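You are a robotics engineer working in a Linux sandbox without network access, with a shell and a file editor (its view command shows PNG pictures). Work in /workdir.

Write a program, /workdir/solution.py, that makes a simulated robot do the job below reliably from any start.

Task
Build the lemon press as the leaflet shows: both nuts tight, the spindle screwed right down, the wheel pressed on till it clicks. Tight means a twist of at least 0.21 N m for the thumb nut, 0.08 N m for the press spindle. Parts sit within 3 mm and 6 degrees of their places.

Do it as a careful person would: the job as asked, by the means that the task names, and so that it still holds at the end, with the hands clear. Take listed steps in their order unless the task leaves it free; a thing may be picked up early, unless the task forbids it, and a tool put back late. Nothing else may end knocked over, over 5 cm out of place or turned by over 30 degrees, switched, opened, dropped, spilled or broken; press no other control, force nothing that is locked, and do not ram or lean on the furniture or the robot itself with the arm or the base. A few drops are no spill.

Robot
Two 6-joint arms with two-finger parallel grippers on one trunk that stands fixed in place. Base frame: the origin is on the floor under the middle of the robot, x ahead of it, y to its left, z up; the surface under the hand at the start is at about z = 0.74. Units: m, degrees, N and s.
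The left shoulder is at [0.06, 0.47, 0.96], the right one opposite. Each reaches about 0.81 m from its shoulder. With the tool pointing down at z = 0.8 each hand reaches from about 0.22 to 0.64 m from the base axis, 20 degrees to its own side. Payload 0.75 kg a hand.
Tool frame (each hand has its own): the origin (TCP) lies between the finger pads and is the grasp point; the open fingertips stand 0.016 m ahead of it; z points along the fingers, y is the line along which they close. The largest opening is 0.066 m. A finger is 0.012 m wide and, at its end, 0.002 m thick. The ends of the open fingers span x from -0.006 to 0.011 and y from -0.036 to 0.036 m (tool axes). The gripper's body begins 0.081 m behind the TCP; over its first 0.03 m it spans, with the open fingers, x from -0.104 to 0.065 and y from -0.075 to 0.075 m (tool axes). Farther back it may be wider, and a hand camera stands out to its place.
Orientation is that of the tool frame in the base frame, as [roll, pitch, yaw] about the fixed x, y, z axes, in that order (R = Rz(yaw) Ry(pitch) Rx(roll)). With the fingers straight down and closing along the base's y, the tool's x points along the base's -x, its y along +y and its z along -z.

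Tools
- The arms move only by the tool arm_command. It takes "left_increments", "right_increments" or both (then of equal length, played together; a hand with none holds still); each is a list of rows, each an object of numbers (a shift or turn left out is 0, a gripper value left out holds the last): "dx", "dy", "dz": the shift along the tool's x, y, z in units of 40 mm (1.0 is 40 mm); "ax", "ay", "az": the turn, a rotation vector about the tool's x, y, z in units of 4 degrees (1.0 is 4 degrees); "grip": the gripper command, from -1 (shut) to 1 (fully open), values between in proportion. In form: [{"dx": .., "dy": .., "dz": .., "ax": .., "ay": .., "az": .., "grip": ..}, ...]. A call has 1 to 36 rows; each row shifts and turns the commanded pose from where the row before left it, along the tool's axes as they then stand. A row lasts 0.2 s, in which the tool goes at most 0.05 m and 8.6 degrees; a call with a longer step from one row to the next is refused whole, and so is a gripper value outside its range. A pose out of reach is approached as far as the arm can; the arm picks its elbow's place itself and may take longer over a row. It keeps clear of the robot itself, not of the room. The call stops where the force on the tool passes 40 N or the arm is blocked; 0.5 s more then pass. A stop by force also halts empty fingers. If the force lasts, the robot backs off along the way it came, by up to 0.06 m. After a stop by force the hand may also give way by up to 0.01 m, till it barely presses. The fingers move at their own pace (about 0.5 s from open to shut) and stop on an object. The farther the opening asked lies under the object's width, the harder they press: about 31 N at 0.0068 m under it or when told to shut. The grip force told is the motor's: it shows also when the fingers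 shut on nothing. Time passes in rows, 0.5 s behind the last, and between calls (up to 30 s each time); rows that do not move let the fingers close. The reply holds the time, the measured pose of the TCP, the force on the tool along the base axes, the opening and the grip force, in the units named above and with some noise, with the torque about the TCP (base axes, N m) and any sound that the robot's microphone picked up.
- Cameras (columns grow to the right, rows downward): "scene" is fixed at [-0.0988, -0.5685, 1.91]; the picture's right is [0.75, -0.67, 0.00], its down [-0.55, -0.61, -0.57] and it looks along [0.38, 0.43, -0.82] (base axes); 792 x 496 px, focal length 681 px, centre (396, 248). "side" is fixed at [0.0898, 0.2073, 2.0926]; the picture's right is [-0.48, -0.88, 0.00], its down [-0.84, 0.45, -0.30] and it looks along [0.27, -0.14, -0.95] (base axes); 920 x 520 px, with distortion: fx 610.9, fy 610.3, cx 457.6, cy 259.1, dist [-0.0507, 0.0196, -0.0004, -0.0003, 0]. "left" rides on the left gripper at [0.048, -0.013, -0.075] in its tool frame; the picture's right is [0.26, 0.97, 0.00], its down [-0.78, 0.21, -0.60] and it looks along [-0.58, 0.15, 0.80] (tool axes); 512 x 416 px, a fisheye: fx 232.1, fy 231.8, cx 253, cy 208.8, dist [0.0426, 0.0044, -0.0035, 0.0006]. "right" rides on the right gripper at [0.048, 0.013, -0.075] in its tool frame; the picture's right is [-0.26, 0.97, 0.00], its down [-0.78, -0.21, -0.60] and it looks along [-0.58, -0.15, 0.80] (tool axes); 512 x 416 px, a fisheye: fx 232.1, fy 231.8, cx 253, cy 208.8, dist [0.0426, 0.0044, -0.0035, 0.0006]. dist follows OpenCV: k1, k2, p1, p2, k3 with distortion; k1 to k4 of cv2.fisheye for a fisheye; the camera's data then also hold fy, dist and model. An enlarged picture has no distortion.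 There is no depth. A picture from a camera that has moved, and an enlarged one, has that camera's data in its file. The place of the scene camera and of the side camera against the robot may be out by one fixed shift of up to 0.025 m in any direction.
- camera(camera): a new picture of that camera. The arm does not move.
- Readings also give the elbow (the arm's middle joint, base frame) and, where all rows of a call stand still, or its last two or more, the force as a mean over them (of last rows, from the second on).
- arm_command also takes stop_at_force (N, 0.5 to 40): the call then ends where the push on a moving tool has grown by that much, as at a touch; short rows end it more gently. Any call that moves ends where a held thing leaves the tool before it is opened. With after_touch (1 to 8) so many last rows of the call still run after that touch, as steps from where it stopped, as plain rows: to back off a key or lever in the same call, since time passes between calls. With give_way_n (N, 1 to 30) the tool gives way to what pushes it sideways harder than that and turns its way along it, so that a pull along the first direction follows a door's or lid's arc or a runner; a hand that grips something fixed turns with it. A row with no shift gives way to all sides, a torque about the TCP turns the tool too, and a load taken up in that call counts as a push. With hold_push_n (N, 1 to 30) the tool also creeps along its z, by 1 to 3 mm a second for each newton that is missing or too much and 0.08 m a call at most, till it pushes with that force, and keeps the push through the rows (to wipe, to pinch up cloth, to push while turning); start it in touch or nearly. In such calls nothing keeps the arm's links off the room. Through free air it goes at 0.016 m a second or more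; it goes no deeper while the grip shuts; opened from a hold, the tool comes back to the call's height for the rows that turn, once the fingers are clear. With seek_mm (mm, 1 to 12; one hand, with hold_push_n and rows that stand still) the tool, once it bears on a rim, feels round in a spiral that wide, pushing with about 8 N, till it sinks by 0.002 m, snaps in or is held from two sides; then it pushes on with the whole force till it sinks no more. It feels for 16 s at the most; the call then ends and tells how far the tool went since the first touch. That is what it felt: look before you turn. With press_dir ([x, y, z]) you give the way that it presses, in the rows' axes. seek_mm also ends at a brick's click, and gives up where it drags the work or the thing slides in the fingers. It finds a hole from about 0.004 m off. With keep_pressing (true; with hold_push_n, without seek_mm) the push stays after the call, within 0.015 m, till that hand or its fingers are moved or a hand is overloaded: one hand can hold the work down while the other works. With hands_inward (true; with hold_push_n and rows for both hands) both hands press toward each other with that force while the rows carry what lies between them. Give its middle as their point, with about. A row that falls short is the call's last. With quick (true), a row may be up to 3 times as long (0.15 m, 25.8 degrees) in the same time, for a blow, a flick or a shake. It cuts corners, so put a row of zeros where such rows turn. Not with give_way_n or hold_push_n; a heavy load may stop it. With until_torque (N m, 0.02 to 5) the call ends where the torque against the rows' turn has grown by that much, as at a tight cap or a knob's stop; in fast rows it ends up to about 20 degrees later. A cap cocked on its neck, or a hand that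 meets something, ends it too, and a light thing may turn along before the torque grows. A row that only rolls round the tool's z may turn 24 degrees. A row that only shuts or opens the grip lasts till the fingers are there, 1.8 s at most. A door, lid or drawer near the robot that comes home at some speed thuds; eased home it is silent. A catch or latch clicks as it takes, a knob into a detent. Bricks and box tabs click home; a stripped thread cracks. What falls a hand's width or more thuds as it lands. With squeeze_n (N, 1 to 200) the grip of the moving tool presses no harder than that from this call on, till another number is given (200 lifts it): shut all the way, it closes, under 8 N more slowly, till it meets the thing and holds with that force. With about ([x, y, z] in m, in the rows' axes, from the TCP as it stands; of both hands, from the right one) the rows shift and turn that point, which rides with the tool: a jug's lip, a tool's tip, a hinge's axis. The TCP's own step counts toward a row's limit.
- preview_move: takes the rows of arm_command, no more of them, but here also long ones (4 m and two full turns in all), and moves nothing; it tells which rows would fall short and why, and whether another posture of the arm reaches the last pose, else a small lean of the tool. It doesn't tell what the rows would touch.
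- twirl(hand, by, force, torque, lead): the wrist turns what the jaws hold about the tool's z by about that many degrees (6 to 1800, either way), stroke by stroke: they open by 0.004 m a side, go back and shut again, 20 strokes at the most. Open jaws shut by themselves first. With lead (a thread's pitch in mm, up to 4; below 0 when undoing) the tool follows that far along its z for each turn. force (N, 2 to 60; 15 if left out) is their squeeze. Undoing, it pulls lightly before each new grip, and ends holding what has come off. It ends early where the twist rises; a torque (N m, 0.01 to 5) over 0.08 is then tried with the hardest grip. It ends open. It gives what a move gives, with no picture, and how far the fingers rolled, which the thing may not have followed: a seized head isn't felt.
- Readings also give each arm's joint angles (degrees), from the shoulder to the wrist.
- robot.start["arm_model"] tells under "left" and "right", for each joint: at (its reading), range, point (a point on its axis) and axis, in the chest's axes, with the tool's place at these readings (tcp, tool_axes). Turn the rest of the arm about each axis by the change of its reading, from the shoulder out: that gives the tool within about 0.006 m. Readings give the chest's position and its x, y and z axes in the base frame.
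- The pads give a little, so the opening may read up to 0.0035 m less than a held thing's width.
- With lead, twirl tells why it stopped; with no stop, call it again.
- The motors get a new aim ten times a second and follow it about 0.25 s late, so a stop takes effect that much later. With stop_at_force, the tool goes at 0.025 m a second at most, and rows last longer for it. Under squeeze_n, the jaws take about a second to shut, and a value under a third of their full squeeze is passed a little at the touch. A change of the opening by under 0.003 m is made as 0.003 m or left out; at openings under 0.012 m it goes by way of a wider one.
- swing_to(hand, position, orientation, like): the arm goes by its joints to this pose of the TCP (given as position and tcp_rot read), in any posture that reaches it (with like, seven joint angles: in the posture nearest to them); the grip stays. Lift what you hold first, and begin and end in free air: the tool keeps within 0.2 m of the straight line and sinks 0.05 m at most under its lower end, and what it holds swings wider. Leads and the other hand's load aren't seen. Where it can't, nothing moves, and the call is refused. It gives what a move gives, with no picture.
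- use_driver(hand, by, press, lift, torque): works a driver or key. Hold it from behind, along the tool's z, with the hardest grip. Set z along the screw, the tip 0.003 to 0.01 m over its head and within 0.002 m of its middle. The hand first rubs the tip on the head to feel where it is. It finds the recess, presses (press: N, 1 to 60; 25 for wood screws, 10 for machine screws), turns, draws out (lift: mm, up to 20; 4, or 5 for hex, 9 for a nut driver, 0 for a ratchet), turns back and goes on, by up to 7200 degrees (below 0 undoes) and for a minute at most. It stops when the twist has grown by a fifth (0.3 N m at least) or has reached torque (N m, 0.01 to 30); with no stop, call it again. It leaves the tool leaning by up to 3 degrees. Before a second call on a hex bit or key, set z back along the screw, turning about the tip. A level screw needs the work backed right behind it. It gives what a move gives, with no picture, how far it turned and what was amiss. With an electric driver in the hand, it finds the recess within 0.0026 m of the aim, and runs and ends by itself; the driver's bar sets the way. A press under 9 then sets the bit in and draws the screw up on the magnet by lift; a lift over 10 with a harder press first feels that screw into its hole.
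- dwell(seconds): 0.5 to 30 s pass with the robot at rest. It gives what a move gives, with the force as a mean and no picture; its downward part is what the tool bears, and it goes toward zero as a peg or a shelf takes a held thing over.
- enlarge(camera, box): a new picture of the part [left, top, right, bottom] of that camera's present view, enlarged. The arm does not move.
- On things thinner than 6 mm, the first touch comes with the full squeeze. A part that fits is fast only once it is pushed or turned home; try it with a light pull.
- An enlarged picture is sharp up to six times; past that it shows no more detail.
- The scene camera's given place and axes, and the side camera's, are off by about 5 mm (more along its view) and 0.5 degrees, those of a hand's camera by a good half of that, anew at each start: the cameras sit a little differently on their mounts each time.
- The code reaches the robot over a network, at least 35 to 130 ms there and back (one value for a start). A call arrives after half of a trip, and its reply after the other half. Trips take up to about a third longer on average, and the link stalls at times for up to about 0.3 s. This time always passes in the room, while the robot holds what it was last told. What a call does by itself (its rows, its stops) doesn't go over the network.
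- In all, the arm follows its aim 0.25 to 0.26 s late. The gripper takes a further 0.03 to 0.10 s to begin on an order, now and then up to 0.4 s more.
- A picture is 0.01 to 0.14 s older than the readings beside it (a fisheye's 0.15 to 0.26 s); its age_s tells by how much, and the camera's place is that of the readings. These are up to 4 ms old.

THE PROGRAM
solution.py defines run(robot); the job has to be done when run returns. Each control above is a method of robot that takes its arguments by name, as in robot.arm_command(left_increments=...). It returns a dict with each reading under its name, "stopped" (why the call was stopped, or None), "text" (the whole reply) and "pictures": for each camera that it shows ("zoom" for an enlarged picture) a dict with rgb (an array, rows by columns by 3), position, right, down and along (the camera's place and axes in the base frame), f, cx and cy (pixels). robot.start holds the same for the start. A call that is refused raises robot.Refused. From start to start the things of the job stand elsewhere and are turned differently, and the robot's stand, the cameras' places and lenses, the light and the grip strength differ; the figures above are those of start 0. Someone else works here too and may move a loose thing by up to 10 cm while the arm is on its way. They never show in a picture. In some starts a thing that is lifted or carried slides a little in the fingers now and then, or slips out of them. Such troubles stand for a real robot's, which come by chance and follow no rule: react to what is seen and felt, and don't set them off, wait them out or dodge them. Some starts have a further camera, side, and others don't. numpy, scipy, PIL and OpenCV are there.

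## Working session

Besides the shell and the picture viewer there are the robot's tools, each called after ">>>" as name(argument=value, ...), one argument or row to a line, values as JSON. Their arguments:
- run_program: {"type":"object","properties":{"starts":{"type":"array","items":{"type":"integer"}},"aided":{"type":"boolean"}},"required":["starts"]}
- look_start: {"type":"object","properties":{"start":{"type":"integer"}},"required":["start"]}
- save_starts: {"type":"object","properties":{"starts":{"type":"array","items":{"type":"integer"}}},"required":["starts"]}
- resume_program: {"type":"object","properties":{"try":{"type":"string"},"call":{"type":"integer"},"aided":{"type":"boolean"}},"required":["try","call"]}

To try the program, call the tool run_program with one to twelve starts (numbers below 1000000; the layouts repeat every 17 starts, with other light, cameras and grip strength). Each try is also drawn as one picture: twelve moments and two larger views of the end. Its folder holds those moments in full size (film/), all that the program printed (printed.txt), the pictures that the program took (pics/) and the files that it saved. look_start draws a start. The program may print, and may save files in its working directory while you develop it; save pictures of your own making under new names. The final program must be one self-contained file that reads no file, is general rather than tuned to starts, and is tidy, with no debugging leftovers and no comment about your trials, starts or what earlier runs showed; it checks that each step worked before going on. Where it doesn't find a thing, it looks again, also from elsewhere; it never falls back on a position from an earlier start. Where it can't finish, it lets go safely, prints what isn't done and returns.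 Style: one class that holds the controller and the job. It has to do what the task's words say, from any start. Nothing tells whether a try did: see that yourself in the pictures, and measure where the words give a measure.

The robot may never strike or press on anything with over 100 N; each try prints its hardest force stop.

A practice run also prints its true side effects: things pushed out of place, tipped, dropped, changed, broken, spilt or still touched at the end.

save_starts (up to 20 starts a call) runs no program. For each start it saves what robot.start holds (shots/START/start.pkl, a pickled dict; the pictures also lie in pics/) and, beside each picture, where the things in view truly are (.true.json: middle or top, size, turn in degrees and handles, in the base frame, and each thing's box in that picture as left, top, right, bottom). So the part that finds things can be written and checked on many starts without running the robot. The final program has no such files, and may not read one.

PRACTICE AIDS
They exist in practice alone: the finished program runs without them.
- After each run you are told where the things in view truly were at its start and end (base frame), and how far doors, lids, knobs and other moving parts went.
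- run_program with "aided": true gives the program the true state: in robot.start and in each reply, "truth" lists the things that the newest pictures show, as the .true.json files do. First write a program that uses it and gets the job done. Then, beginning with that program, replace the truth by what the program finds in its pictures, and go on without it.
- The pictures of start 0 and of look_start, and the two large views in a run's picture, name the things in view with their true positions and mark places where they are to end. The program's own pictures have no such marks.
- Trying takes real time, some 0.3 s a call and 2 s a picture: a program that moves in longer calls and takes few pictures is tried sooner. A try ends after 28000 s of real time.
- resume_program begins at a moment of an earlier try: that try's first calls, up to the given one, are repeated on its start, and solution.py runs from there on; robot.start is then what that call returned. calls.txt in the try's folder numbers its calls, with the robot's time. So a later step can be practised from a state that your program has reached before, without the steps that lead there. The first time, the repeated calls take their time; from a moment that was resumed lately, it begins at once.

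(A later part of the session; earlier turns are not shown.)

```bash
cd /workdir && cat src/70_job.py build.py dev0.py dev1.py cfg.py mock.py m2.sh off.py top.py
```

```text
    # ---------------------------------------------------------------------------------------------- searching

    def view_from(self, arm, pose):
        """A view of the table from a pose; the fingers in it tell where the camera sits on the hand."""
        self.park(self.other(arm))
        self.travel(arm, pose, None if arm.held else WIDEST)
        return self.look(arm)

    def scan(self, stations):
        return [self.view_from(arm, shift(x, y * np.sign(SHOULDER[side][1]), z) @ turn("y", 180 - tilt))
                for side, arm in self.arms.items() for x, y, z, tilt in stations]

    def survey(self):
        """Finds the parts and what else stands on the table, and calibrates the arms on them."""
        views, missing = [], [body for body in self.bodies if body.kind in RESTINGS and body.parent is None]
        for stations in STATIONS:
            views += self.scan(stations)
            for view in views[::2]:
                self.revisit(view)
                for finger in view.camera.parent.fingers:
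                    self.observe(view, finger)
            missing = [body for body in missing if not self.find(body, views, RESTINGS[body.kind][:1])]
            if not missing:
                return self.map_clutter(views)
        raise self.Trouble("not found: " + ", ".join(body.kind for body in missing))

    def search(self, body):
        """Looks for a body round where it last was, then all over the table."""
        body = body if body.kind in ("stave", "tube") or body.parent is None else self.root_of(body)
        spot = self.where(body)[:3, 3] * [1, 1, 0] + TABLE * UP
        self.put(body, None, AWAY, np.zeros(6))
        arm, views = min(self.arms.values(), key=lambda arm: length(spot - SHOULDER[arm.side])), []
        for twist in (0, 70, -70):
            poses = [leaning(arm.side, spot, tilt, twist) @ shift(z=-210) for tilt in (0, 12, 24, 36, 48)]
            poses = [pose for pose in poses if self.effort(arm, [pose]) < np.inf
                     and self.room(arm, pose, WIDEST, self.obstacles(arm), arm.held) > 20]
            views += [self.view_from(arm, pose) for pose in poses[:1]]
            if len(views) > 1 and self.find(body, views, RESTINGS[body.kind]):
                return
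        for stations in STATIONS:
            if self.find(body, self.scan(stations), RESTINGS[body.kind]):
                return
        raise self.Trouble(f"the {body.kind} cannot be found")

    # ------------------------------------------------------------------------------------------------ the base

    def base_path(self, target, bend):
        """Poses of the base on its way to a target; the bend tells how late it moves sideways."""
        start = self.where(self.base)
        step = np.r_[target[:2, 3] - start[:2, 3], yaw_of(invert(start) @ target)]
        return [on_table(*np.r_[start[:2, 3], yaw_of(start)] + step * [share, share ** bend, share ** bend])
                for share in np.linspace(0, 1, 25)]

    def awkwardness(self, pose):
        """How badly a base at this pose suits the arms: the left works upright all over the pan, the right at its rod."""
        left, right = (length((pose[:3, 3] - SHOULDER[side])[:2]) for side in ("left", "right"))
        rod = length((place_points(pose, np.array([ROD_OFFSET, 0, 0])) - SHOULDER["right"])[:2])
        overhang = self.front - place_points(pose, self.base.shape.corners[:12])[:, 0].min()
        return (2 * max(0, left - 535) + 0.5 * max(0, right - 570) + 2 * max(0, overhang + 8) + 0.5 * abs(yaw_of(pose) + 90)
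                + 10 * (max(0, left - 562) + max(0, rod - 565) + max(0, overhang - 25)))

    def plan_base(self):
        """The way to the handiest place that the base can be drawn to without meeting anything but the nuts."""
        others = cKDTree(self.obstacles(self.base, *self.nuts, *self.arms.values())[:, :2])
        outline = self.base.shape.points[self.base.shape.points[:, 2] < 2]
        least = min(9, others.query(place_points(self.where(self.base), outline)[:, :2])[0].min() - 1)
        targets = [on_table(*pose) for pose in itertools.product(range(320, 460, 6), range(-40, 170, 6), range(-120, -59, 6))]
        best, best_cost = None, np.inf
        for cost, target in sorted(((self.awkwardness(target), target) for target in targets), key=lambda pair: pair[0]):
            if cost >= best_cost:
                break
            spare = others.query(place_points(target, outline)[:, :2])[0].min()
            cost += 2 * max(0, 25 - spare)
            if spare > 9 and cost < best_cost:
                for path in (self.base_path(target, bend) for bend in (1, 2.5, 0.5)):
                    if others.query(np.vstack([place_points(pose, outline)[:, :2] for pose in path]))[0].min() > least:
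                        best, best_cost = path, cost
                        break
        if best is None:
            raise self.Trouble("there is no room for the base within reach")
        return best

    def rod_grasp(self, arm, path):
        """The grasp of the rod on an arm's side that serves all along the base's way."""
        points = self.obstacles(*self.arms.values(), self.base)
        own = self.skin_of(self.base, path[0])[0]
        grasps = [grasp for grasp in GRASPS["base"] if (grasp.pose[0, 3] > 0) == (arm.side == "right")]
        efforts = [self.effort(arm, self.pick_poses(path[0] @ grasp.pose, 0) + self.pick_poses(path[-1] @ grasp.pose, 0))
                   + abs((path[0] @ grasp.pose)[0, 0]) for grasp in grasps]
        for k in np.argsort(efforts)[:np.isfinite(efforts).sum()]:
            pose, opening = path[0] @ grasps[k].pose, grasps[k].opening
            if (self.room(arm, pose, opening, own) > 4 and min(self.room(arm, at, opening, points) for at in self.pick_poses(pose, 0)) > 6
                    and self.room(arm, pose, opening, self.obstacles(arm, self.base)) > 25):
                return grasps[k]
        raise self.Trouble("the base's rods are out of reach")

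    def draw_base_near(self):
        """Clears the nuts out of the way and draws the base by both rods to where the hands can work upright."""
        path = self.plan_base()
        if self.awkwardness(self.where(self.base)) < self.awkwardness(path[-1]) + 22:
            return
        swept = [place_points(pose, self.base.shape.skin[::20])[:, :2] for pose in path[::3] + [on_table(self.front + 95, 10, 90)]]
        self.nuts.sort(key=lambda nut: -self.where(nut)[1, 3])
        for nut, side in zip(self.nuts, BOTH):
            if min(length(points - self.where(nut)[:2, 3]).min() for points in swept) < 40:
                self.set_aside(nut, self.goal_for(nut, None, None, sides=[side]), swept)
        arms = list(self.arms.values())
        self.park(*arms)
        try:
            for arm in arms:
                arm.grasp = self.rod_grasp(arm, path)
                self.close_in(arm, self.base, arm.grasp)
            grips = [invert(self.where(self.base)) @ self.where(arm) for arm in arms]
            path = [pose @ pose_of(share * twist_between(path[0], self.where(self.base))) for pose, share in zip(path, np.linspace(1, 0, len(path)))]
            self.play([(arm, self.aims_along(arm, [self.line(arm, pose @ grip, pose @ grip, 1)[0] for pose in path]))
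                       for arm, grip in zip(arms, grips)])
            self.play([(arm, np.linspace(arm.aim, arm.aim + self.line(arm, path[-1] @ grip, path[-1] @ grip, 1)[0] - arm.joints, 4))
                       for arm, grip in zip(arms, grips)])
        finally:
            holding = [arm for arm in arms if 2 < arm.opening < 12]
            if len(holding) == 2:
                left, right = (place_points(self.where(arm), np.array([3, 0, 4.1])) for arm in arms)
                self.put(self.base, None, on_table(*(left + right)[:2] / 2, np.arctan2(*(right - left)[1::-1]) / RADIAN),
                         FLAT * [2, 2, 0, 0, 0, 1])
            for arm in holding:
                self.play([(arm, [arm.joints + self.leads(arm, arm.joints).mean(axis=0)])])
                self.let_go(arm, arm.grasp.opening)
        for arm in arms:
            if not self.sight(self.look(arm), self.base):
                self.lost = self.base
                raise self.Trouble("the base is not where it was drawn to")
        if self.awkwardness(self.where(self.base)) > self.awkwardness(path[-1]) + 30:
            raise self.Trouble("the base has not come along")

    # ------------------------------------------------------------------------------------------------- the job

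    def fit_pan(self):
        self.persist(self.carry, self.pan, self.goal_for(self.pan, self.base, shift(z=PLATE_TOP), entry=8, marks=[self.base]))

    def fit_staves(self):
        for stave, angle in zip(self.staves, range(90, 450, 36)):
            seat = turn("z", angle) @ shift(POCKET_RADIUS, 0, PAN_FLOOR) @ turn("z", 90)
            self.persist(self.carry, stave, self.goal_for(stave, self.pan, seat, entry=BOSS_TOP - PAN_FLOOR, marks=[self.base, self.pan],
                                                          play=[0.4, 0.4, 0.1, 0.5, 0.5, 1.5]))

    def fit_hoop(self):
        seat = shift(z=PAN_FLOOR + STAVE_LENGTH + 3 - HOOP_HEIGHT)
        self.persist(self.carry, self.hoop, self.goal_for(self.hoop, self.pan, seat, entry=12, drop=5, marks=[self.base, self.pan],
                                                          play=[0.7, 0.7, 0.2, 0.2, 0.2, 0]))

    def fit_ram(self):
        self.persist(self.carry, self.ram, self.goal_for(self.ram, self.pan, shift(z=BOSS_TOP), entry=54, marks=[self.base, self.pan, self.hoop],
                                                         play=[0.8, 0.8, 0.2, 0.1, 0.1, 0]))

    def fit_tubes(self):
        for tube, x in zip(self.tubes, (-ROD_OFFSET, ROD_OFFSET)):
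            self.persist(self.carry, tube, self.goal_for(tube, self.base, shift(x, 0, PLATE_TOP), entry=ROD_TOP - PLATE_TOP,
                                                         marks=[self.base, self.pan]))

    def fit_beam(self):
        height = PLATE_TOP + TUBE_LENGTH
        self.persist(self.carry, self.beam, self.goal_for(self.beam, self.base, shift(z=height), entry=ROD_TOP - height,
                                                          marks=[self.base, self.pan, *self.tubes], play=[0.3, 0.3, 0.2, 0.2, 0.1, 0.2]))

    def twirl(self, arm, degrees, pitch, torque):
        """Screws what the fingers hold or stand round; they end open."""
        reply = self.note(self.robot.twirl(hand=arm.side, by=degrees, force=15, torque=torque, lead=pitch))
        arm.aim, arm.aim_known = arm.joints + self.leads(arm, arm.joints).mean(axis=0), False
        return reply

    def screw_on(self, arm, goal, seat):
        body = arm.held
        self.line_up(arm, goal, seat)
        short = self.lower(arm, self.above(arm, goal, seat, goal.entry - 4))
        self.watch_load(arm, goal.marks)
        for _ in range(4):
            reply = self.twirl(arm, 720, goal.pitch, goal.torque)
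            log(reply["text"], self.where(arm)[:3, 3])
            self.look(arm)
            if reply["stopped"]:
                break
        self.put(body, goal.parent, invert(self.where(goal.parent)) @ self.where(body), [0.3, 0.3, 2, 0.2, 0.2, 0])
        self.renew_aim(arm)
        self.let_go(arm, arm.grasp.opening)
        self.confirm(self.look(arm), body)
        log(body.pose[:3, 3], seat[:3, 3])

    def fit_nuts(self):
        height = PLATE_TOP + TUBE_LENGTH + BEAM_HEIGHT
        for nut, x in zip(self.nuts, (-ROD_OFFSET, ROD_OFFSET)):
            self.persist(self.carry, nut, self.goal_for(nut, self.base, shift(x, 0, height), entry=ROD_TOP - height, uses=["twirl"],
                                                        marks=[self.base, self.beam], finish=self.screw_on, pitch=2, torque=0.3))

    def offer(self, arm, goal, seat):
        """The load stays where it is, for the other hand to take."""

    def fit_spindle(self):
        spindle, height = self.spindle, PLATE_TOP + BOSS_TOP + RAM_HEIGHT + THREAD_LENGTH
        goal = self.goal_for(spindle, self.base, shift(z=height), entry=PLATE_TOP + TUBE_LENGTH + BEAM_HEIGHT + THREAD_LENGTH - height,
                             uses=["twirl"], marks=[self.base, self.beam], finish=self.screw_on, pitch=4, torque=0.15)
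        middle = self.where(self.base)[:3, 3]
        meeting = shift(middle[0], 0, TABLE + 205) @ turn("x", -45)
        self.persist(self.carry, spindle, self.goal_for(spindle, None, meeting, uses=["offer"], sides=["right"], finish=self.offer))
        self.persist(self.carry, spindle, goal)

    def fit_wheel(self):
        self.persist(self.carry, self.wheel, self.goal_for(self.wheel, self.spindle, shift(z=COLLAR_HEIGHT), entry=STUB_TOP - COLLAR_HEIGHT,
                                                           marks=[self.base, self.beam, self.spindle]))

import glob,sys
def core(): return ''.join(open(f).read() for f in sorted(glob.glob('/workdir/src/*.py')))
if __name__=='__main__':
    s=core(); open('/workdir/core.py','w').write(s)
    if len(sys.argv)>1: open('/workdir/solution.py','w').write(s+''.join('\n\n'+open(f).read() for f in sys.argv[1:] if f!='final'))
import pickle, time, traceback
class Spy:
    """records every call"""
    def __init__(s,robot): s._r=robot; s.start=robot.start; s.Refused=robot.Refused; s.rec=[]; s.tag='start'; s.keep('start',{},robot.start); s.t=0
    def keep(s,name,k,r):
        d={a:v for a,v in r.items() if a!='pictures'}; d['call']=name; d['args']=k; d['tag']=s.tag
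        d['pictures']={c:dict(p,rgb=cv2.imencode('.png',p['rgb'])[1]) for c,p in r.get('pictures',{}).items()}; s.rec.append(d); s.t=r.get('time_s',getattr(s,'t',0))
    def __getattr__(s,name):
        def f(**k):
            r=getattr(s._r,name)(**k); s.keep(name,k,r); return r
        return f
    def save(s): pickle.dump(s.rec,open('rec.pkl','wb'))
LOG=open('log.txt','w') if __name__!='offline' else None
def log(*a): print(*a,file=LOG,flush=True)
np.set_printoptions(precision=2,suppress=True,linewidth=200)
import functools,io
def P(T): return np.round(np.r_[T[:3,3],Rotation.from_matrix(T[:3,:3]).as_euler('ZYX',True)],1)
def brief(x):
    if isinstance(x,Record):
        if hasattr(x,'side'): return x.side[0].upper()
        if hasattr(x,'kind'): return x.kind
        if hasattr(x,'cost') and hasattr(x,'arm'): return f'<{x.arm.side} cost {x.cost:.2f} tilt {angle_between(x.pick[:3,2],-UP):.0f}/{angle_between(x.put[:3,2],-UP):.0f} {x.grasp.use}>'
        return '.'
    if isinstance(x,np.ndarray): return str(P(x)) if x.shape==(4,4) else str(x.round(1)) if x.size<7 else '#'
    if isinstance(x,(float,np.floating)): return f'{x:.2f}'
    if isinstance(x,(list,tuple)): return '('+','.join(map(brief,x))+')' if len(x)<5 else '#'
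    return str(x)[:40]
DEPTH=[0]
def traced(name,extra=None,head=False):
    f=getattr(PressBuilder,name)
    def g(s,*a,**k):
        if head: log(' '*DEPTH[0]+f'[{len(s.robot.rec)-1} t{s.robot.t:.0f}]>',name,*map(brief,a))
        DEPTH[0]+=head; t0=time.process_time(); pre=extra(s,a,None) if extra else None
        try: r=f(s,*a,**k)
        except PressBuilder.Trouble as e:
            if not getattr(e,'told',0): log(' '*DEPTH[0]+'TROUBLE',name,e); e.told=1
            raise
        finally: DEPTH[0]-=head
        dt=time.process_time()-t0
        if not head: log(' '*DEPTH[0]+f'[{len(s.robot.rec)-1}]',name,*[brief(x) for x in a if isinstance(x,Record) and hasattr(x,'kind')],'->',brief(r) if not isinstance(r,dict) else '',extra(s,a,pre) if extra else '',f'cpu{dt:.1f}' if dt>.6 else '')
        return r
    setattr(PressBuilder,name,g)
def x_conf(s,a,pre):
    if pre is None: s.obs=[]; return invert(s.where(a[0].camera))@s.where(a[1])@shift(*a[1].shape.middle)
    T=invert(s.where(a[0].camera))@s.where(a[1])@shift(*a[1].shape.middle); return f'{twist_between(pre,T).round(1)} {s.obs}'
def x_move(s,a,pre): return 1 if pre is None else f'miss {(s.where(a[0])-a[1])[:3,3].round(1)} calls {len(s.robot.rec)-s.n0}' if 1 else 0
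def x_move(s,a,pre):
    if pre is None: return len(s.robot.rec)
    return f'miss {(s.where(a[0])-a[1])[:3,3].round(1)} n{len(s.robot.rec)-pre}'
_obs,_res=PressBuilder.observe,PressBuilder.resemblance
def obs(s,v,b): r=_obs(s,v,b); s.__dict__.setdefault('obs',[]).append(round(float(r),2)); return r
def res(s,v,b): r=_res(s,v,b); s.__dict__.setdefault('obs',[]).append([round(float(x),2) for x in r]); return r
PressBuilder.observe,PressBuilder.resemblance=obs,res
for n in 'pick put_in set_aside search recover survey draw_base_near check_seat line_up close_in'.split()+[n for n in 'screw_on screw_in press_on offer hand_over'.split() if hasattr(PressBuilder,n)]: traced(n,head=True)
traced('confirm',x_conf); traced('settle',x_move); traced('lower',x_move); traced('travel',x_move); traced('plan'); traced('find',lambda s,a,p: 1 if p is None else P(s.where(a[0])))
traced('set_grip',lambda s,a,p: 1 if p is None else f'open {a[0].opening:.1f} f {a[0].grip_force}'); traced('plan_base',lambda s,a,p:1)
_look=PressBuilder.look
def look(s,arm):
    v=_look(s,arm); s.robot.rec[-1]['belief']=[(b.kind,s.where(b)) for b in s.bodies]; return v
PressBuilder.look=look
def state(b):
    r=b.robot; b.robot=None; d=pickle.dumps({k:v for k,v in b.__dict__.items()}); b.robot=r; return d
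def run(robot):
    spy=Spy(robot); b=PressBuilder(spy); t0=time.time(); steps=STEPS
    if RESUME:
        b.__dict__.update(pickle.load(open(RESUME,'rb'))); b.robot=spy; b.note(robot.start)
    try:
        for name in steps:
            spy.tag=name if isinstance(name,str) else 'x'; log('=====',name,len(spy.rec)-1,'t',spy.t,'real',round(time.time()-t0),'cpu',round(time.process_time()))
            if name=='draw_base_near': b.persist(b.draw_base_near)
            elif isinstance(name,str): getattr(b,name)()
            else: name(b)
            open(f'after_{spy.tag}_{len(spy.rec)-1}.pkl','wb').write(state(b))
        print('DONE')
    except Exception as e: log(traceback.format_exc()); print('EXC',spy.tag,repr(e))
    spy.save(); print('real',round(time.time()-t0),'robot',spy.t)
RESUME=None
STEPS='survey draw_base_near fit_pan draw_base_near fit_staves fit_hoop fit_ram fit_tubes fit_beam fit_nuts fit_spindle fit_wheel'.split()
# kinematic mock: vision bypassed, layouts from a pickled belief
from off import *
import sys,traceback
class Mock(PressBuilder):
    def play(s,moves,opening=None,**o):
        n=0
        for arm,aims in moves:
            aims=list(aims); n=max(n,sum(len(s.rows_to(arm,a)) for a in aims)); arm.joints=aims[-1]
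            if opening is not None: arm.opening=opening if opening>0 else s.width-1
        s.t+=.2*n+.6; s.latest=Record(stances=[(a.joints,a.opening) for a in s.arms.values()]); s.revisit(s.latest)
    def leads(s,arm,j): return np.zeros((2,6))
    def renew_aim(s,arm): pass
    def look(s,arm): s.looks+=1
    def confirm(s,*a): return True
    def close_in(s,arm,body,grasp): s.width=grasp.width; super().close_in(arm,body,grasp)
    def pick(s,arm,body,grasp):
        s.note_.append(f'{body.kind}{arm.side[0].upper()}{angle_between((s.where(body)@grasp.pose)[:3,2],-UP):.0f}'); super().pick(arm,body,grasp)
    def line_up(s,arm,goal,seat,*a):
        super().line_up(arm,goal,seat,*a); s.note_[-1]+=f'>{angle_between(s.where(arm)[:3,2],-UP):.0f}'+('t' if goal.parent is None else '')
    def screw_on(s,arm,goal,seat): s.put_in(arm,goal,seat)
    def persist(s,action,*a): return action(*a)
def mock(path,steps):
    b=Mock.__new__(Mock); b.__dict__.update(pickle.load(open(path,'rb'))); b.t=0; b.looks=0; b.note_=[]
    for a in b.arms.values(): a.aim=a.joints
    t0=time.time()
    try:
        for n in steps:
            getattr(b,n)()
            if n=='draw_base_near': T=b.where(b.base); b.note_.append(f'BASE({T[0,3]:.0f},{T[1,3]:.0f},{yaw_of(T):.0f};front {b.front:.0f})')
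    except PressBuilder.Trouble as e: b.note_.append('TROUBLE '+str(e)); b.tb=traceback.format_exc()
    return b,f"t{b.t:.0f} looks{b.looks} cpu{time.time()-t0:.0f} "+' '.join(b.note_).replace('staveL0>0 ','s')
if __name__=='__main__':
    exec(open('cfg.py').read())
    for p in sys.argv[1:]: print(p.split('/')[-1],mock(p,STEPS[1:])[1],flush=True)
export OMP_NUM_THREADS=1 OPENBLAS_NUM_THREADS=1; python3 build.py; A=("$@"); h=$(( (${#A[@]}+1)/2 ))
(python3 mock.py "${A[@]:0:$h}" > v/o1.txt 2>&1 & sleep 1; python3 mock.py "${A[@]:$h}" > v/o2.txt 2>&1; wait); cat v/o1.txt v/o2.txt
# offline helpers on top of core
import subprocess; subprocess.run(['python3','/workdir/build.py'])
from core import *
import core,an,time,pickle
from mont import mont
from plot import scat
def rgbpic(p): return dict(p,rgb=p['bgr'][...,::-1])
def tpose(t,dz=0): return on_table(t['centre'][0]*1e3,t['centre'][1]*1e3,t['yaw'])@shift(z=dz)
def from_truth(b,truth,sd=2):
    th={}
    for t in truth: th.setdefault(t['name'],[]).append(t)
    S=FLAT*[sd,sd,1,1,1,sd/2]; W={}
    def add(k,T,parent=None,s=S): W.setdefault(k,[]).append(b.add_body(k,parent,T,s)); return W[k][-1]
    add('base',tpose(th['press base'][0])); add('pan',tpose(th['juice pan'][0])@shift(y=13))
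    for n,k in(('hoop','hoop'),('press ram','ram')):
        if n in th: add(k,tpose(th[n][0]))
    if len(th.get('stave',[]))==10:
        c=np.mean([t['centre'] for t in th['stave']],0)*1e3; r=add('rack',on_table(c[0],c[1],th['stave'][0]['yaw']))
        for s in RACK_SLOTS: add('stave',s,r,[.4,.4,.1,.2,.2,1])
    if len(th.get('spacer tube',[]))==2:
        c=np.mean([t['centre'] for t in th['spacer tube']],0)*1e3; r=add('stand',on_table(c[0],c[1],th['spacer tube'][0]['yaw']))
        for s in STAND_SLOTS: add('tube',s,r,[.4,.4,.1,.2,.2,1])
    return W
def draw(b,view,bodies=None,scale=2,col=(255,0,255),im=None):
    if im is None:
        im=cv2.resize(view.picture['rgb'][...,::-1],None,fx=scale,fy=scale,interpolation=cv2.INTER_CUBIC); im=np.clip(255*(im/255.)**.75,0,255).astype(np.uint8)
    for o in bodies or b.bodies:
        if o.shape is None or o.kind=='palm': continue
        T=invert(b.where(view.camera))@b.where(o); P,t=b.edges(view,o.shape,T,b.screens(view.camera,o))
        for u in (b.project(view.picture,place_points(T,P))+.5)*scale-.5: cv2.circle(im,(int(u[0]*16),int(u[1]*16)),12,col,-1,cv2.LINE_AA,4)
    return im
def fake(rec):
    st=dict(rec[0]); st['pictures']={k:rgbpic(p) for k,p in st['pictures'].items()}; return PressBuilder(Record(start=st))
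from off import *
import sys
def top(b,t=''):
    im=np.full((320,720,3),235,np.uint8); px=lambda p:(int((680-p[1])/2),int((820-p[0])/2))
    for p in b.clutter[np.argsort(b.clutter[:,2])]: h=int(min(255,(p[2]-TABLE)*1.5)); cv2.circle(im,px(p),2,(255-h,100,h),-1)
    for o in b.bodies:
        if o.shape and o.kind not in('palm','finger'):
            for c,_ in o.shape.solids: cv2.polylines(im,[cv2.convexHull(np.int32([px(p) for p in place_points(b.where(o),c)]))],1,(0,90,0))
    cv2.line(im,px((b.front,680)),px((b.front,-760)),(0,0,0)); cv2.line(im,px((180,b.left_edge)),px((820,b.left_edge)),(0,0,0)); cv2.putText(im,t,(3,20),0,.6,(0,0,0),2); return im
if __name__=='__main__':
    ims=[]
    for p in sys.argv[1:]:
        b=PressBuilder.__new__(PressBuilder); b.__dict__.update(pickle.load(open(p,'rb'))); ims.append(top(b,p[-24:]))
    mont(ims,'v/a.png',3 if len(ims)>4 else 2,.9)
```

```bash
cd /workdir && cat > cfg.py <<'E'
RESUME=None
STEPS='survey draw_base_near fit_pan draw_base_near fit_staves fit_hoop fit_ram fit_tubes fit_beam fit_nuts'.split()
E
python3 build.py dev0.py dev1.py cfg.py && python3 -c "import solution"
```

```text
(no output)
```

>>> run_program(
  starts=[0,3,5],
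)

```text
start 0: the program ran to its end; ended at 954 s after 566 calls; force stops 0; side effects: none; picture: runs/011_start0/film.png
truly, at the start (base frame, m): press base middle [0.472, -0.002, 0.808], turned -91.0 degrees; juice pan middle [0.352, -0.215, 0.75], turned -93.0 degrees; stave middle [0.392, 0.359, 0.777], turned -98.0 degrees; stave middle [0.388, 0.325, 0.777], turned -98.0 degrees; stave middle [0.383, 0.291, 0.777], turned -98.0 degrees; stave middle [0.378, 0.258, 0.777], turned -98.0 degrees; stave middle [0.374, 0.224, 0.777], turned -98.0 degrees; stave middle [0.444, 0.352, 0.777], turned -98.0 degrees; stave middle [0.439, 0.318, 0.777], turned -98.0 degrees; stave middle [0.435, 0.284, 0.777], turned -98.0 degrees; stave middle [0.43, 0.251, 0.777], turned -98.0 degrees; stave middle [0.425, 0.217, 0.777], turned -98.0 degrees; spacer tube middle [0.652, -0.284, 0.792], turned -102.0 degrees; spacer tube middle [0.641, -0.338, 0.792], turned -102.0 degrees; hoop middle [0.54, 0.233, 0.747], turned -82.0 degrees; press ram middle [0.587, 0.356, 0.774], turned 172.0 degrees
truly, at the end (base frame, m): press base middle [0.375, 0.031, 0.808], turned -89.0 degrees; juice pan middle [0.387, 0.032, 0.762], turned 91.0 degrees; stave middle [0.407, 0.008, 0.788], turned -125.0 degrees; stave middle [0.388, -0.006, 0.788], turned -161.0 degrees; stave middle [0.363, -0.007, 0.788], turned -17.0 degrees; stave middle [0.343, 0.007, 0.788], turned -53.0 degrees; stave middle [0.334, 0.031, 0.788], turned -89.0 degrees; stave middle [0.341, 0.054, 0.788], turned -125.0 degrees; stave middle [0.361, 0.069, 0.788], turned -161.0 degrees; stave middle [0.386, 0.069, 0.788], turned -17.0 degrees; stave middle [0.406, 0.056, 0.788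], turned -52.0 degrees; stave middle [0.414, 0.032, 0.788], turned -88.0 degrees; spacer tube middle [0.373, 0.125, 0.798], turned -58.0 degrees; spacer tube middle [0.377, -0.061, 0.798], turned -59.0 degrees; hoop middle [0.373, 0.03, 0.815], turned -108.0 degrees; press ram middle [0.376, 0.031, 0.802], turned 127.0 degrees
DONE
real 1355 robot 954.0

start 3: the program ran to its end; ended at 276 s after 160 calls; force stops 0; side effects: press pan is still touched; picture: runs/011_start3/film.png
truly, at the start (base frame, m): press base middle [0.457, 0.071, 0.808], turned -97.0 degrees; juice pan middle [0.404, -0.213, 0.75], turned -60.0 degrees; stave middle [0.304, 0.418, 0.777], turned -86.0 degrees; stave middle [0.306, 0.384, 0.777], turned -86.0 degrees; stave middle [0.309, 0.35, 0.777], turned -86.0 degrees; stave middle [0.311, 0.316, 0.777], turned -86.0 degrees; stave middle [0.313, 0.282, 0.777], turned -86.0 degrees; stave middle [0.356, 0.421, 0.777], turned -86.0 degrees; stave middle [0.358, 0.387, 0.777], turned -86.0 degrees; stave middle [0.36, 0.353, 0.777], turned -86.0 degrees; stave middle [0.363, 0.319, 0.777], turned -86.0 degrees; stave middle [0.365, 0.286, 0.777], turned -86.0 degrees; spacer tube middle [0.647, -0.189, 0.792], turned -61.0 degrees; spacer tube middle [0.674, -0.237, 0.792], turned -61.0 degrees; hoop middle [0.489, 0.261, 0.747], turned -92.0 degrees; press ram middle [0.476, 0.422, 0.774], turned 33.0 degrees
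truly, at the end (base frame, m): press base middle [0.33, -0.026, 0.808], turned -96.0 degrees; juice pan middle [0.332, -0.095, 0.883], turned -79.0 degrees; stave middle [0.304, 0.418, 0.777], turned -86.0 degrees; stave middle [0.306, 0.384, 0.777], turned -86.0 degrees; stave middle [0.309, 0.35, 0.777], turned -86.0 degrees; stave middle [0.311, 0.316, 0.777], turned -86.0 degrees; stave middle [0.313, 0.282, 0.777], turned -86.0 degrees; stave middle [0.356, 0.421, 0.777], turned -86.0 degrees; stave middle [0.358, 0.387, 0.777], turned -86.0 degrees; stave middle [0.36, 0.353, 0.777], turned -86.0 degrees; stave middle [0.363, 0.319, 0.777], turned -86.0 degrees; stave middle [0.365, 0.286, 0.777], turned -86.0 degrees; spacer tube middle [0.647, -0.189, 0.792], turned -61.0 degrees; spacer tube middle [0.674, -0.237, 0.792], turned -61.0 degrees; hoop middle [0.489, 0.261, 0.747], turned -92.0 degrees; press ram middle [0.476, 0.422, 0.774], turned 33.0 degrees
EXC fit_pan Trouble('the base is not where it was')
real 362 robot 275.5

start 5: the program ran to its end; ended at 247 s after 148 calls; force stops 0; side effects: press pan is still touched; picture: runs/011_start5/film.png
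truly, at the start (base frame, m): press base middle [0.446, 0.052, 0.808], turned -87.0 degrees; juice pan middle [0.362, -0.186, 0.75], turned -92.0 degrees; stave middle [0.355, 0.379, 0.777], turned -90.0 degrees; stave middle [0.355, 0.345, 0.777], turned -90.0 degrees; stave middle [0.354, 0.311, 0.777], turned -90.0 degrees; stave middle [0.354, 0.277, 0.777], turned -90.0 degrees; stave middle [0.354, 0.243, 0.777], turned -90.0 degrees; stave middle [0.407, 0.379, 0.777], turned -90.0 degrees; stave middle [0.407, 0.345, 0.777], turned -90.0 degrees; stave middle [0.406, 0.311, 0.777], turned -90.0 degrees; stave middle [0.406, 0.277, 0.777], turned -90.0 degrees; stave middle [0.406, 0.243, 0.777], turned -90.0 degrees; spacer tube middle [0.666, -0.169, 0.792], turned -90.0 degrees; spacer tube middle [0.666, -0.224, 0.792], turned -90.0 degrees; hoop middle [0.506, 0.256, 0.747], turned 83.0 degrees; press ram middle [0.567, 0.446, 0.774], turned 46.0 degrees
truly, at the end (base frame, m): press base middle [0.327, 0.021, 0.808], turned -94.0 degrees; juice pan middle [0.328, -0.003, 0.804], turned -98.0 degrees; stave middle [0.355, 0.379, 0.777], turned -90.0 degrees; stave middle [0.355, 0.345, 0.777], turned -90.0 degrees; stave middle [0.354, 0.311, 0.777], turned -90.0 degrees; stave middle [0.354, 0.277, 0.777], turned -90.0 degrees; stave middle [0.354, 0.243, 0.777], turned -90.0 degrees; stave middle [0.407, 0.379, 0.777], turned -90.0 degrees; stave middle [0.407, 0.345, 0.777], turned -90.0 degrees; stave middle [0.406, 0.311, 0.777], turned -90.0 degrees; stave middle [0.406, 0.277, 0.777], turned -90.0 degrees; stave middle [0.406, 0.243, 0.777], turned -90.0 degrees; spacer tube middle [0.666, -0.169, 0.792], turned -90.0 degrees; spacer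 tube middle [0.666, -0.224, 0.792], turned -90.0 degrees; hoop middle [0.517, 0.35, 0.747], turned 79.0 degrees; press ram middle [0.567, 0.446, 0.774], turned 46.0 degrees
EXC fit_pan Trouble('the pan is not in the fingers as it should be')
real 315 robot 246.4
```

View /workdir/runs/011_start0/film.png

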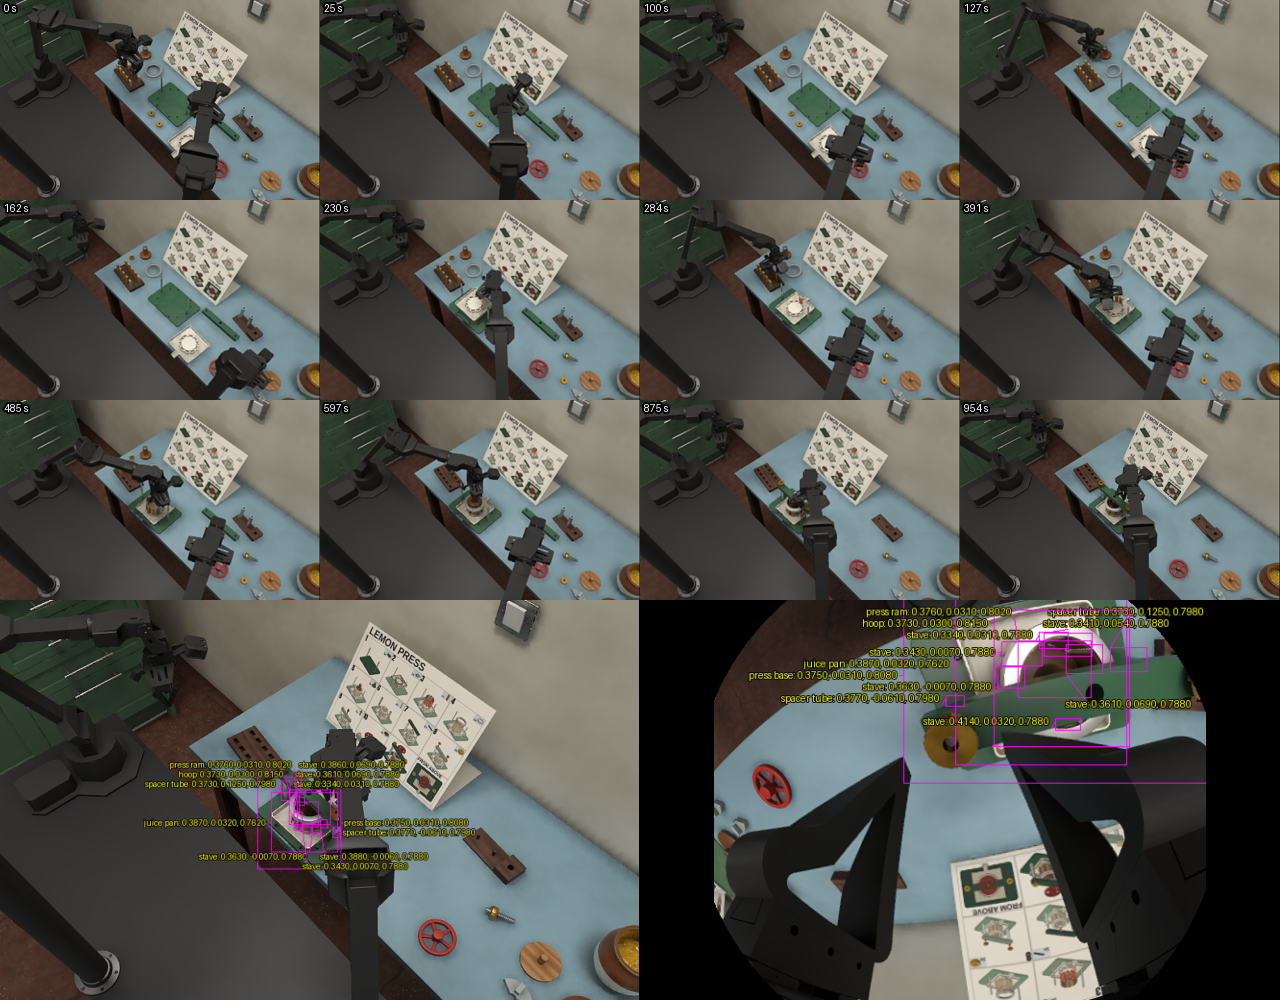

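```bash
cd /workdir; ls runs/011_start0; wc runs/011_start*/log.txt; grep -n "=====\|TROUBLE" runs/011_start*/log.txt | cut -c1-170; head -c 9000 runs/011_start0/log.txt
```

```text
after_draw_base_near_117.pkl
after_draw_base_near_146.pkl
after_fit_beam_499.pkl
after_fit_hoop_405.pkl
after_fit_nuts_566.pkl
after_fit_pan_146.pkl
after_fit_ram_426.pkl
after_fit_staves_386.pkl
after_fit_tubes_473.pkl
after_survey_42.pkl
calls.txt
film
film.png
log.txt
pics
printed.txt
rec.pkl
solution.py
  756  8925 47278 runs/011_start0/log.txt
  192  1995 10777 runs/011_start3/log.txt
  172  1773  9493 runs/011_start5/log.txt
 1120 12693 67548 total
runs/011_start0/log.txt:1:===== survey 0 t 0 real 0 cpu 1
runs/011_start0/log.txt:37:===== draw_base_near 42 t 86.6 real 123 cpu 40
runs/011_start0/log.txt:109:===== fit_pan 117 t 201.1 real 249 cpu 48
runs/011_start0/log.txt:137:===== draw_base_near 146 t 243.1 real 302 cpu 52
runs/011_start0/log.txt:140:===== fit_staves 146 t 243.1 real 302 cpu 53
runs/011_start0/log.txt:452:===== fit_hoop 386 t 544.2 real 736 cpu 75
runs/011_start0/log.txt:482:===== fit_ram 405 t 572.9 real 787 cpu 81
runs/011_start0/log.txt:515:===== fit_tubes 426 t 605.3 real 846 cpu 85
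runs/011_start0/log.txt:579:===== fit_beam 473 t 677.5 real 965 cpu 91
runs/011_start0/log.txt:615:===== fit_nuts 499 t 710.2 real 1025 cpu 93
runs/011_start0/log.txt:635:  TROUBLE line_up the nut is not in the fingers as it should be
runs/011_start3/log.txt:1:===== survey 0 t 0 real 0 cpu 1
runs/011_start3/log.txt:24:===== draw_base_near 20 t 28.0 real 67 cpu 28
runs/011_start3/log.txt:96:===== fit_pan 104 t 163.1 real 199 cpu 36
runs/011_start3/log.txt:120:TROUBLE travel there is no clear way for the hand
runs/011_start3/log.txt:163:TROUBLE travel there is no clear way for the hand
runs/011_start3/log.txt:167:TROUBLE travel there is no clear way for the hand
runs/011_start5/log.txt:1:===== survey 0 t 0 real 0 cpu 1
runs/011_start5/log.txt:37:===== draw_base_near 42 t 84.0 real 113 cpu 33
runs/011_start5/log.txt:109:===== fit_pan 115 t 190.2 real 234 cpu 42
runs/011_start5/log.txt:133:TROUBLE travel there is no clear way for the hand
===== survey 0 t 0 real 0 cpu 1
[0 t0]> survey
 [2] travel R -> None miss [ 0.3 -0.   1.7] n2 
 [4] travel L -> None miss [-0.4  0.3 -0.2] n2 
 [6] travel L -> None miss [-0.8  0.2  0.5] n1 
 [8] travel L -> None miss [-0.5  0.4 -0.6] n1 
 [10] travel L -> None miss [ 1.   1.6 -1.6] n1 
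 [12] travel L -> None miss [ 0.9 -1.3  1.3] n1 
 [13] travel R -> None miss [-0.8  0.   0.5] n1 
 [15] travel R -> None miss [-0.9  0.   0.3] n1 
 [17] travel R -> None miss [ 0.2 -0.4 -1.6] n1 
 [19] travel R -> None miss [ 0.9 -1.1 -0.9] n1 
 [20] find base -> True [461.8  -6.3 740.  -91.1   0.    0. ] cpu6.0
 [20] find rack -> False [    0.     0. -5000.     0.     0.     0.] cpu3.5
 [20] find pan -> True [ 357.1 -216.4  740.    86.2    0.     0. ] cpu4.7
 [20] find stand -> True [ 642.5 -316.7  740.  -102.4    0.     0. ] cpu4.2
 [20] find beam -> True [ 548.9 -247.5  740.    88.4    0.     0. ] cpu2.6
 [20] find wheel -> True [ 372.3 -388.6  740.    -0.     0.     0. ] cpu0.7
 [20] find hoop -> True [533.7 227.7 740.   -0.1   0.    0. ] cpu0.8
 [20] find ram -> True [582.7 350.8 740.   -0.1   0.    0. ] cpu1.5
 [20] find nut -> True [341.8  21.9 740.    0.1   0.    0. ] 
 [20] find nut -> True [330.3 -49.3 740.    0.    0.    0. ] 
 [20] find spindle -> True [ 507.1 -444.3  753.8  112.5   80.5   -1.6] cpu2.0
 [21] travel R -> None miss [0.2 0.3 0.1] n1 
 [22] travel L -> None miss [ 0.2 -0.3  1.8] n1 
 [24] travel L -> None miss [-0.3 -0.2 -1.3] n1 
 [26] travel L -> None miss [-0.  -0.1  0.4] n1 
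 [28] travel L -> None miss [ 1.  -0.3 -0.6] n1 
 [30] travel L -> None miss [-0.1  1.6 -3. ] n1 
 [32] travel L -> None miss [-0.8 -0.8  0.3] n1 
 [33] travel R -> None miss [0.4 0.2 0.8] n1 
 [35] travel R -> None miss [ 1.5 -0.9 -0.2] n1 
 [37] travel R -> None miss [-0.2  0.4 -0.7] n1 
 [39] travel R -> None miss [ 1.  -1.1 -0.3] n1 
 [41] travel R -> None miss [-1.1  1.3 -2.5] n1 
 [42] find rack -> True [403.3 284.  740.   81.9   0.    0. ] cpu7.3
===== draw_base_near 42 t 86.6 real 123 cpu 40
[42 t87]> draw_base_near
 [42] plan_base -> # 1 
 [42 t87]> set_aside nut . #
  [42] plan nut -> <left cost 0.03 tilt 0/0 twirl>  
  [42] plan nut -> <left cost 0.03 tilt 0/0 twirl>  
  [42 t87]> pick L nut .
   [43] travel R -> None miss [ 2.2  1.5 -1.3] n1 
   [43 t100]> close_in L nut .
    [44] travel L -> None miss [ 1.3  2.5 -3. ] n1 
    [45] confirm nut -> True [-1.2  0.7  0.1  0.   0.1  0. ] [0.96, [0.98, 0.82, 0.79]] 
    [47] confirm nut -> True [-0.1  0.3  0.4 -0.   0.   0. ] [0.94, [0.95, 0.8, 0.68]] 
    [47] settle L -> None miss [-0.8 -0.5 -1.1] n0 
    [52] settle L -> None miss [-0.2 -2.2  1.7] n4 
    [53] set_grip L ->  open 28.8 f 30.9 
   [55] confirm nut -> True [-0.1  0.4  1.4  0.6 -0.6  0. ] [0.96, [0.95, 0.75, 0.66]] 
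  [55] plan nut -> <left cost 0.01 tilt 0/1 twirl>  
  [56] travel L -> None miss [-0.5  0.6 -0.7] n1 
  [57] confirm nut -> True [-0.1  0.1  0.2  0.3  0.1  0. ] [0.95, [0.97, 0.7, 0.56]] 
  [57 t120]> put_in L . [506. 388. 740.  45.   0.   0.]
   [57 t120]> line_up L . [506. 388. 740.  45.   0.   0.] (0,0)
    [59] confirm nut -> True [-0.1  0.1  0.2  0.  -0.1 -0. ] [0.88, [0.92, 0.74, 0.51]] 
    [63] settle L -> None miss [ 0.7 -0.5  0.2] n4 
   [64] lower L -> 1.67 miss [ 0.9 -0.1  1.7] n1 
   [66] lower L -> 2.85 miss [ 1.3 -0.1  2.9] n2 
   [67] set_grip L ->  open 39.7 f 0.0 
   [68 t132]> check_seat L nut . [506. 388. 740.  45.   0.   0.]
    [69] confirm nut -> True [ 0.6 -1.1  1.4 -0.1 -0.2 -0. ] [0.95, [0.96, 0.82, 0.83]] 
 [69 t132]> set_aside nut . #
  [69] plan nut -> <right cost 0.02 tilt 0/0 shift>  
  [69] plan nut -> <right cost 0.02 tilt 0/0 shift>  
  [69 t132]> pick R nut .
   [70] travel L -> None miss [ 3.7 -1.1  0.9] n1 
   [70 t136]> close_in R nut .
    [71] travel R -> None miss [-1.  -1.2 -1.7] n1 
    [72] confirm nut -> True [ 2.1  0.5  1.1  0.1 -0.1 -0.1] [0.86, [0.96, 0.78, 0.8]] 
    [74] confirm nut -> True [ 0.2 -0.2  0.4  0.  -0.  -0. ] [0.89, [0.89, 0.64, 0.7]] 
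    [74] settle R -> None miss [-1.4  0.5  0.4] n0 
    [76] settle R -> None miss [ 0.3 -0.5 -1.2] n1 
    [77] set_grip R ->  open 28.8 f 30.7 
   [79] confirm nut -> True [ 0.4  0.2  0.4 -0.3 -0.5  0. ] [0.91, [0.92, 0.51, 0.75]] 
  [79] plan nut -> <right cost 0.01 tilt 0/1 shift>  
  [80] travel R -> None miss [0.8 1.3 1. ] n1 
  [81] confirm nut -> True [ 0.1 -0.  -0.  -0.4  0.3  0. ] [0.99, [0.94, 0.58, 0.69]] 
  [81 t153]> put_in R . [ 410. -500.  740.  -60.    0.    0.]
   [81 t153]> line_up R . [ 410. -500.  740.  -60.    0.    0.] (0,0)
    [83] confirm nut -> True [-0.  -0.1  0.1 -0.3 -0.   0. ] [0.96, [0.94, 0.58, 0.2]] 
    [85] settle R -> None miss [ 0.3  0.1 -0.3] n2 
   [87] lower R -> 2.07 miss [0.5 0.  2.1] n2 
   [89] lower R -> 2.90 miss [ 1.  -0.2  2.9] n2 
   [90] set_grip R ->  open 39.7 f 0.0 
   [91 t164]> check_seat R nut . [ 410. -500.  740.  -60.    0.    0.]
    [92] confirm nut -> True [ 0.3  0.8  1.6  0.1 -0.2  0. ] [0.91, [0.89, 0.75, 0.58]] 
 [93] travel R -> None miss [0.8 1.1 1.5] n1 
 [93 t168]> close_in L base .
  [94] travel L -> None miss [-0.5  0.5 -1.2] n1 
  [95] confirm base -> True [-2.6  1.2  0.2  0.1  0.   0.4] [0.87, [0.79, 0.77, 0.61]] 
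  [97] confirm base -> True [-0.4 -0.3 -0.1 -0.   0.  -0. ] [0.86, [0.75, 0.79, 0.53]] 
  [97] settle L -> None miss [-0.  -0.1 -0.2] n0 
  [98] settle L -> None miss [ 0.6  0.5 -0.5] n0 
  [99] set_grip L ->  open 7.7 f 31.1 
 [99 t176]> close_in R base .
  [100] travel R -> None miss [ 1.7 -2.5 -1.3] n1 
  [101] confirm base -> True [ 1.6  5.   1.1  0.   0.3 -0.3] [0.78, [0.71, 0.78, 0.67]] 
  [103] confirm base -> True [ 0.4  0.3 -0.   0.   0.  -0. ] [0.81, [0.7, 0.8, 0.61]] 
  [104] settle R -> None miss [0.7 1.1 0.2] n1 
  [106] settle R -> None miss [-0.5 -0.  -0.1] n1 
  [107] set_grip R ->  open 7.7 f 30.9 
 [111] set_grip L ->  open 25.6 f 0.3 
 [114] set_grip R ->  open 25.6 f 0.0 
 [116] confirm base -> True [ 1.1 -1.7  0.5 -0.1 -0.  -1. ] [0.84, [0.78, 0.78, 0.44]] 
 [117] confirm base -> True [ 0.9  1.7  0.   0.  -0.  -0.1] [0.83, [0.75, 0.81, 0.34]] 
===== fit_pan 117 t 201.1 real 249 cpu 48
[117] plan pan -> <right cost 1.91 tilt 15/15 carry>  
[117 t201]> pick R pan .
 [118] travel L -> None miss [-0.6 -0.7  1.5] n1 
 [118 t206]> close_in R pan .
  [119] travel R -> None miss [2.4 0.3 0. ] n1 
  [120] confirm pan -> True [-0.2 -0.8  0.3 -0.  -0.1 -0.1] [0.8, [0.76, 0.72, 0.5]] 
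  [122] confirm pan -> True [ 0.2  0.  -0.2  0.  -0.   0. ] [0.84, [0.74, 0.72, 0.48]] 
  [123] settle R -> None miss [ 0.2  0.6 -0.3] n1 
  [128] settle R -> None miss [0.9 0.  1. ] n4 
  [129] set_grip R ->  open 0.6 f 30.2 
 [131] confirm pan -> True [-0.7  0.2 -1.   0.7 -0.4 -0.7] [0.82, [0.64, 0.7, 0.35]] 
[131] plan pan -> <right cost 1.69 tilt 15/15 carry>  
[133] travel R -> None miss [-0.9 -0.8 -2.1] n2 cpu2.6
[134] confirm pan -> True [-0.1  0.4 -4.3  2.8 -0.3 -0.2] [0.88, [0.74, 0.58, 0.05]] 
[134] confirm base -> True [-0.7  0.6 -0.7 -0.  -0.1  0.1] [0.8, [0.6, 0.45, 0.14], 0.74, [0.6, 0.51, 0.1]] 
[134 t231]> put_in R . [ 0.   0.  11.8  0.   0.   0. ]
 [134 t231]> line_up R . [ 0.   0.  11.8  0.   0.   0. ] (0,0)
  [136] confirm pan -> True [-0.1  0.1 -0.4  0.4  0.1 -0.1] [0.83, [0.74, 0.59, 0.0]] 
  [136] confirm base -> True [ 0.1  0.   0.1 -0.   0.  -0. ] [0.71, [0.55, 0.67, 0.07]] 
  [140] settle R -> None miss [ 0.7 -0.5 -0.9] n4 
 [141] lower R -> 0.06 miss [0.  0.3 0.1] n1 
 [143] lower R -> 2.60 miss [0.9 0.1 2.6] n2 
 [144] set_grip R ->  open 12.5 f 0.0 
 [145 t243]> check_seat R pan . [ 0.   0.  11.8  0.   0.   0. ]
  [146] confirm base -> True [ 0.6 -0.   0.5  0.1 -0.1 -0.1] [0.84, [0.63, 0.75, 0.27]] 
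  [146] confirm pan -> True [ 0.1  0.6  0.6 -0.2 -0.1  0.6] [0.77, [0.76, 0.74, 0.0]] 
  [146] confirm pan -> True [ 0.   0.4  0.3 -0.1 -0.   0.5] [0.75, [0.75, 0.75, 0.0]] 
===== draw_base_near 146 t 243.1 real 302 cpu 52
[146 t243]> draw_base_near
 [146] plan_base -> # 1 
===== fit_staves 146 t 243.1 real 302 cpu 53
[146] plan stave -> <left cost 0.15 tilt 0/0 carry>  
[146 t243]> pick L stave .
 [147] travel R -> None miss [0.6 0.2 3. ] n1 
 [147 t248]> close_in L stave .
  [148] travel L -> None miss [ 0.1 -1.7  1.4] n1 
  [149] confirm rack -> True [ 0.4  0.3  0.1  0.  -0.  -0.1] [0.95, [0.53, 0.86, 0.5]] 
  [149] confirm stave -> True [0.2 0.1 0.  0.1 0.  0.4] [0.82, [1.0, 0.81, 0.31]] 
  [151] confirm rack -> True [-0.  -0.1  0.  -0.   0.  -0. ] [1.0, [0.5, 0.86, 0.45]] 
  [151] confirm stave -> True [ 0.   0.   0.1  0.   0.  -0.3] [0.84, [0.83, 0.7, 0.37]] 
  [151] settle L -> None miss [1.2 0.  1.4] n0 
  [152] settle L -> None miss [ 0.2 -0.4  1.7] n0 
  [153] set_grip L ->  open 8.0 f 31.5 
 [155] confirm stave -> True [-0.2  0.2  0.   0.4 -0.1  0. ] [0.88, [0.75, 0.75, 0.04]] 
[155] plan stave -> <left cost 0.10 tilt 0/0 carry>  
[156] travel L -> None miss [-1.5 -2.  -1.2] n1 
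[157] confirm stave -> True [ 0.1  0.   0.3 -0.   0.1 -0. ] [0.85, [0.76, 0.9, 0.0]] 
[157] confirm base -> True [ 0.4 -0.9  0.4 -0.  -0. 
```

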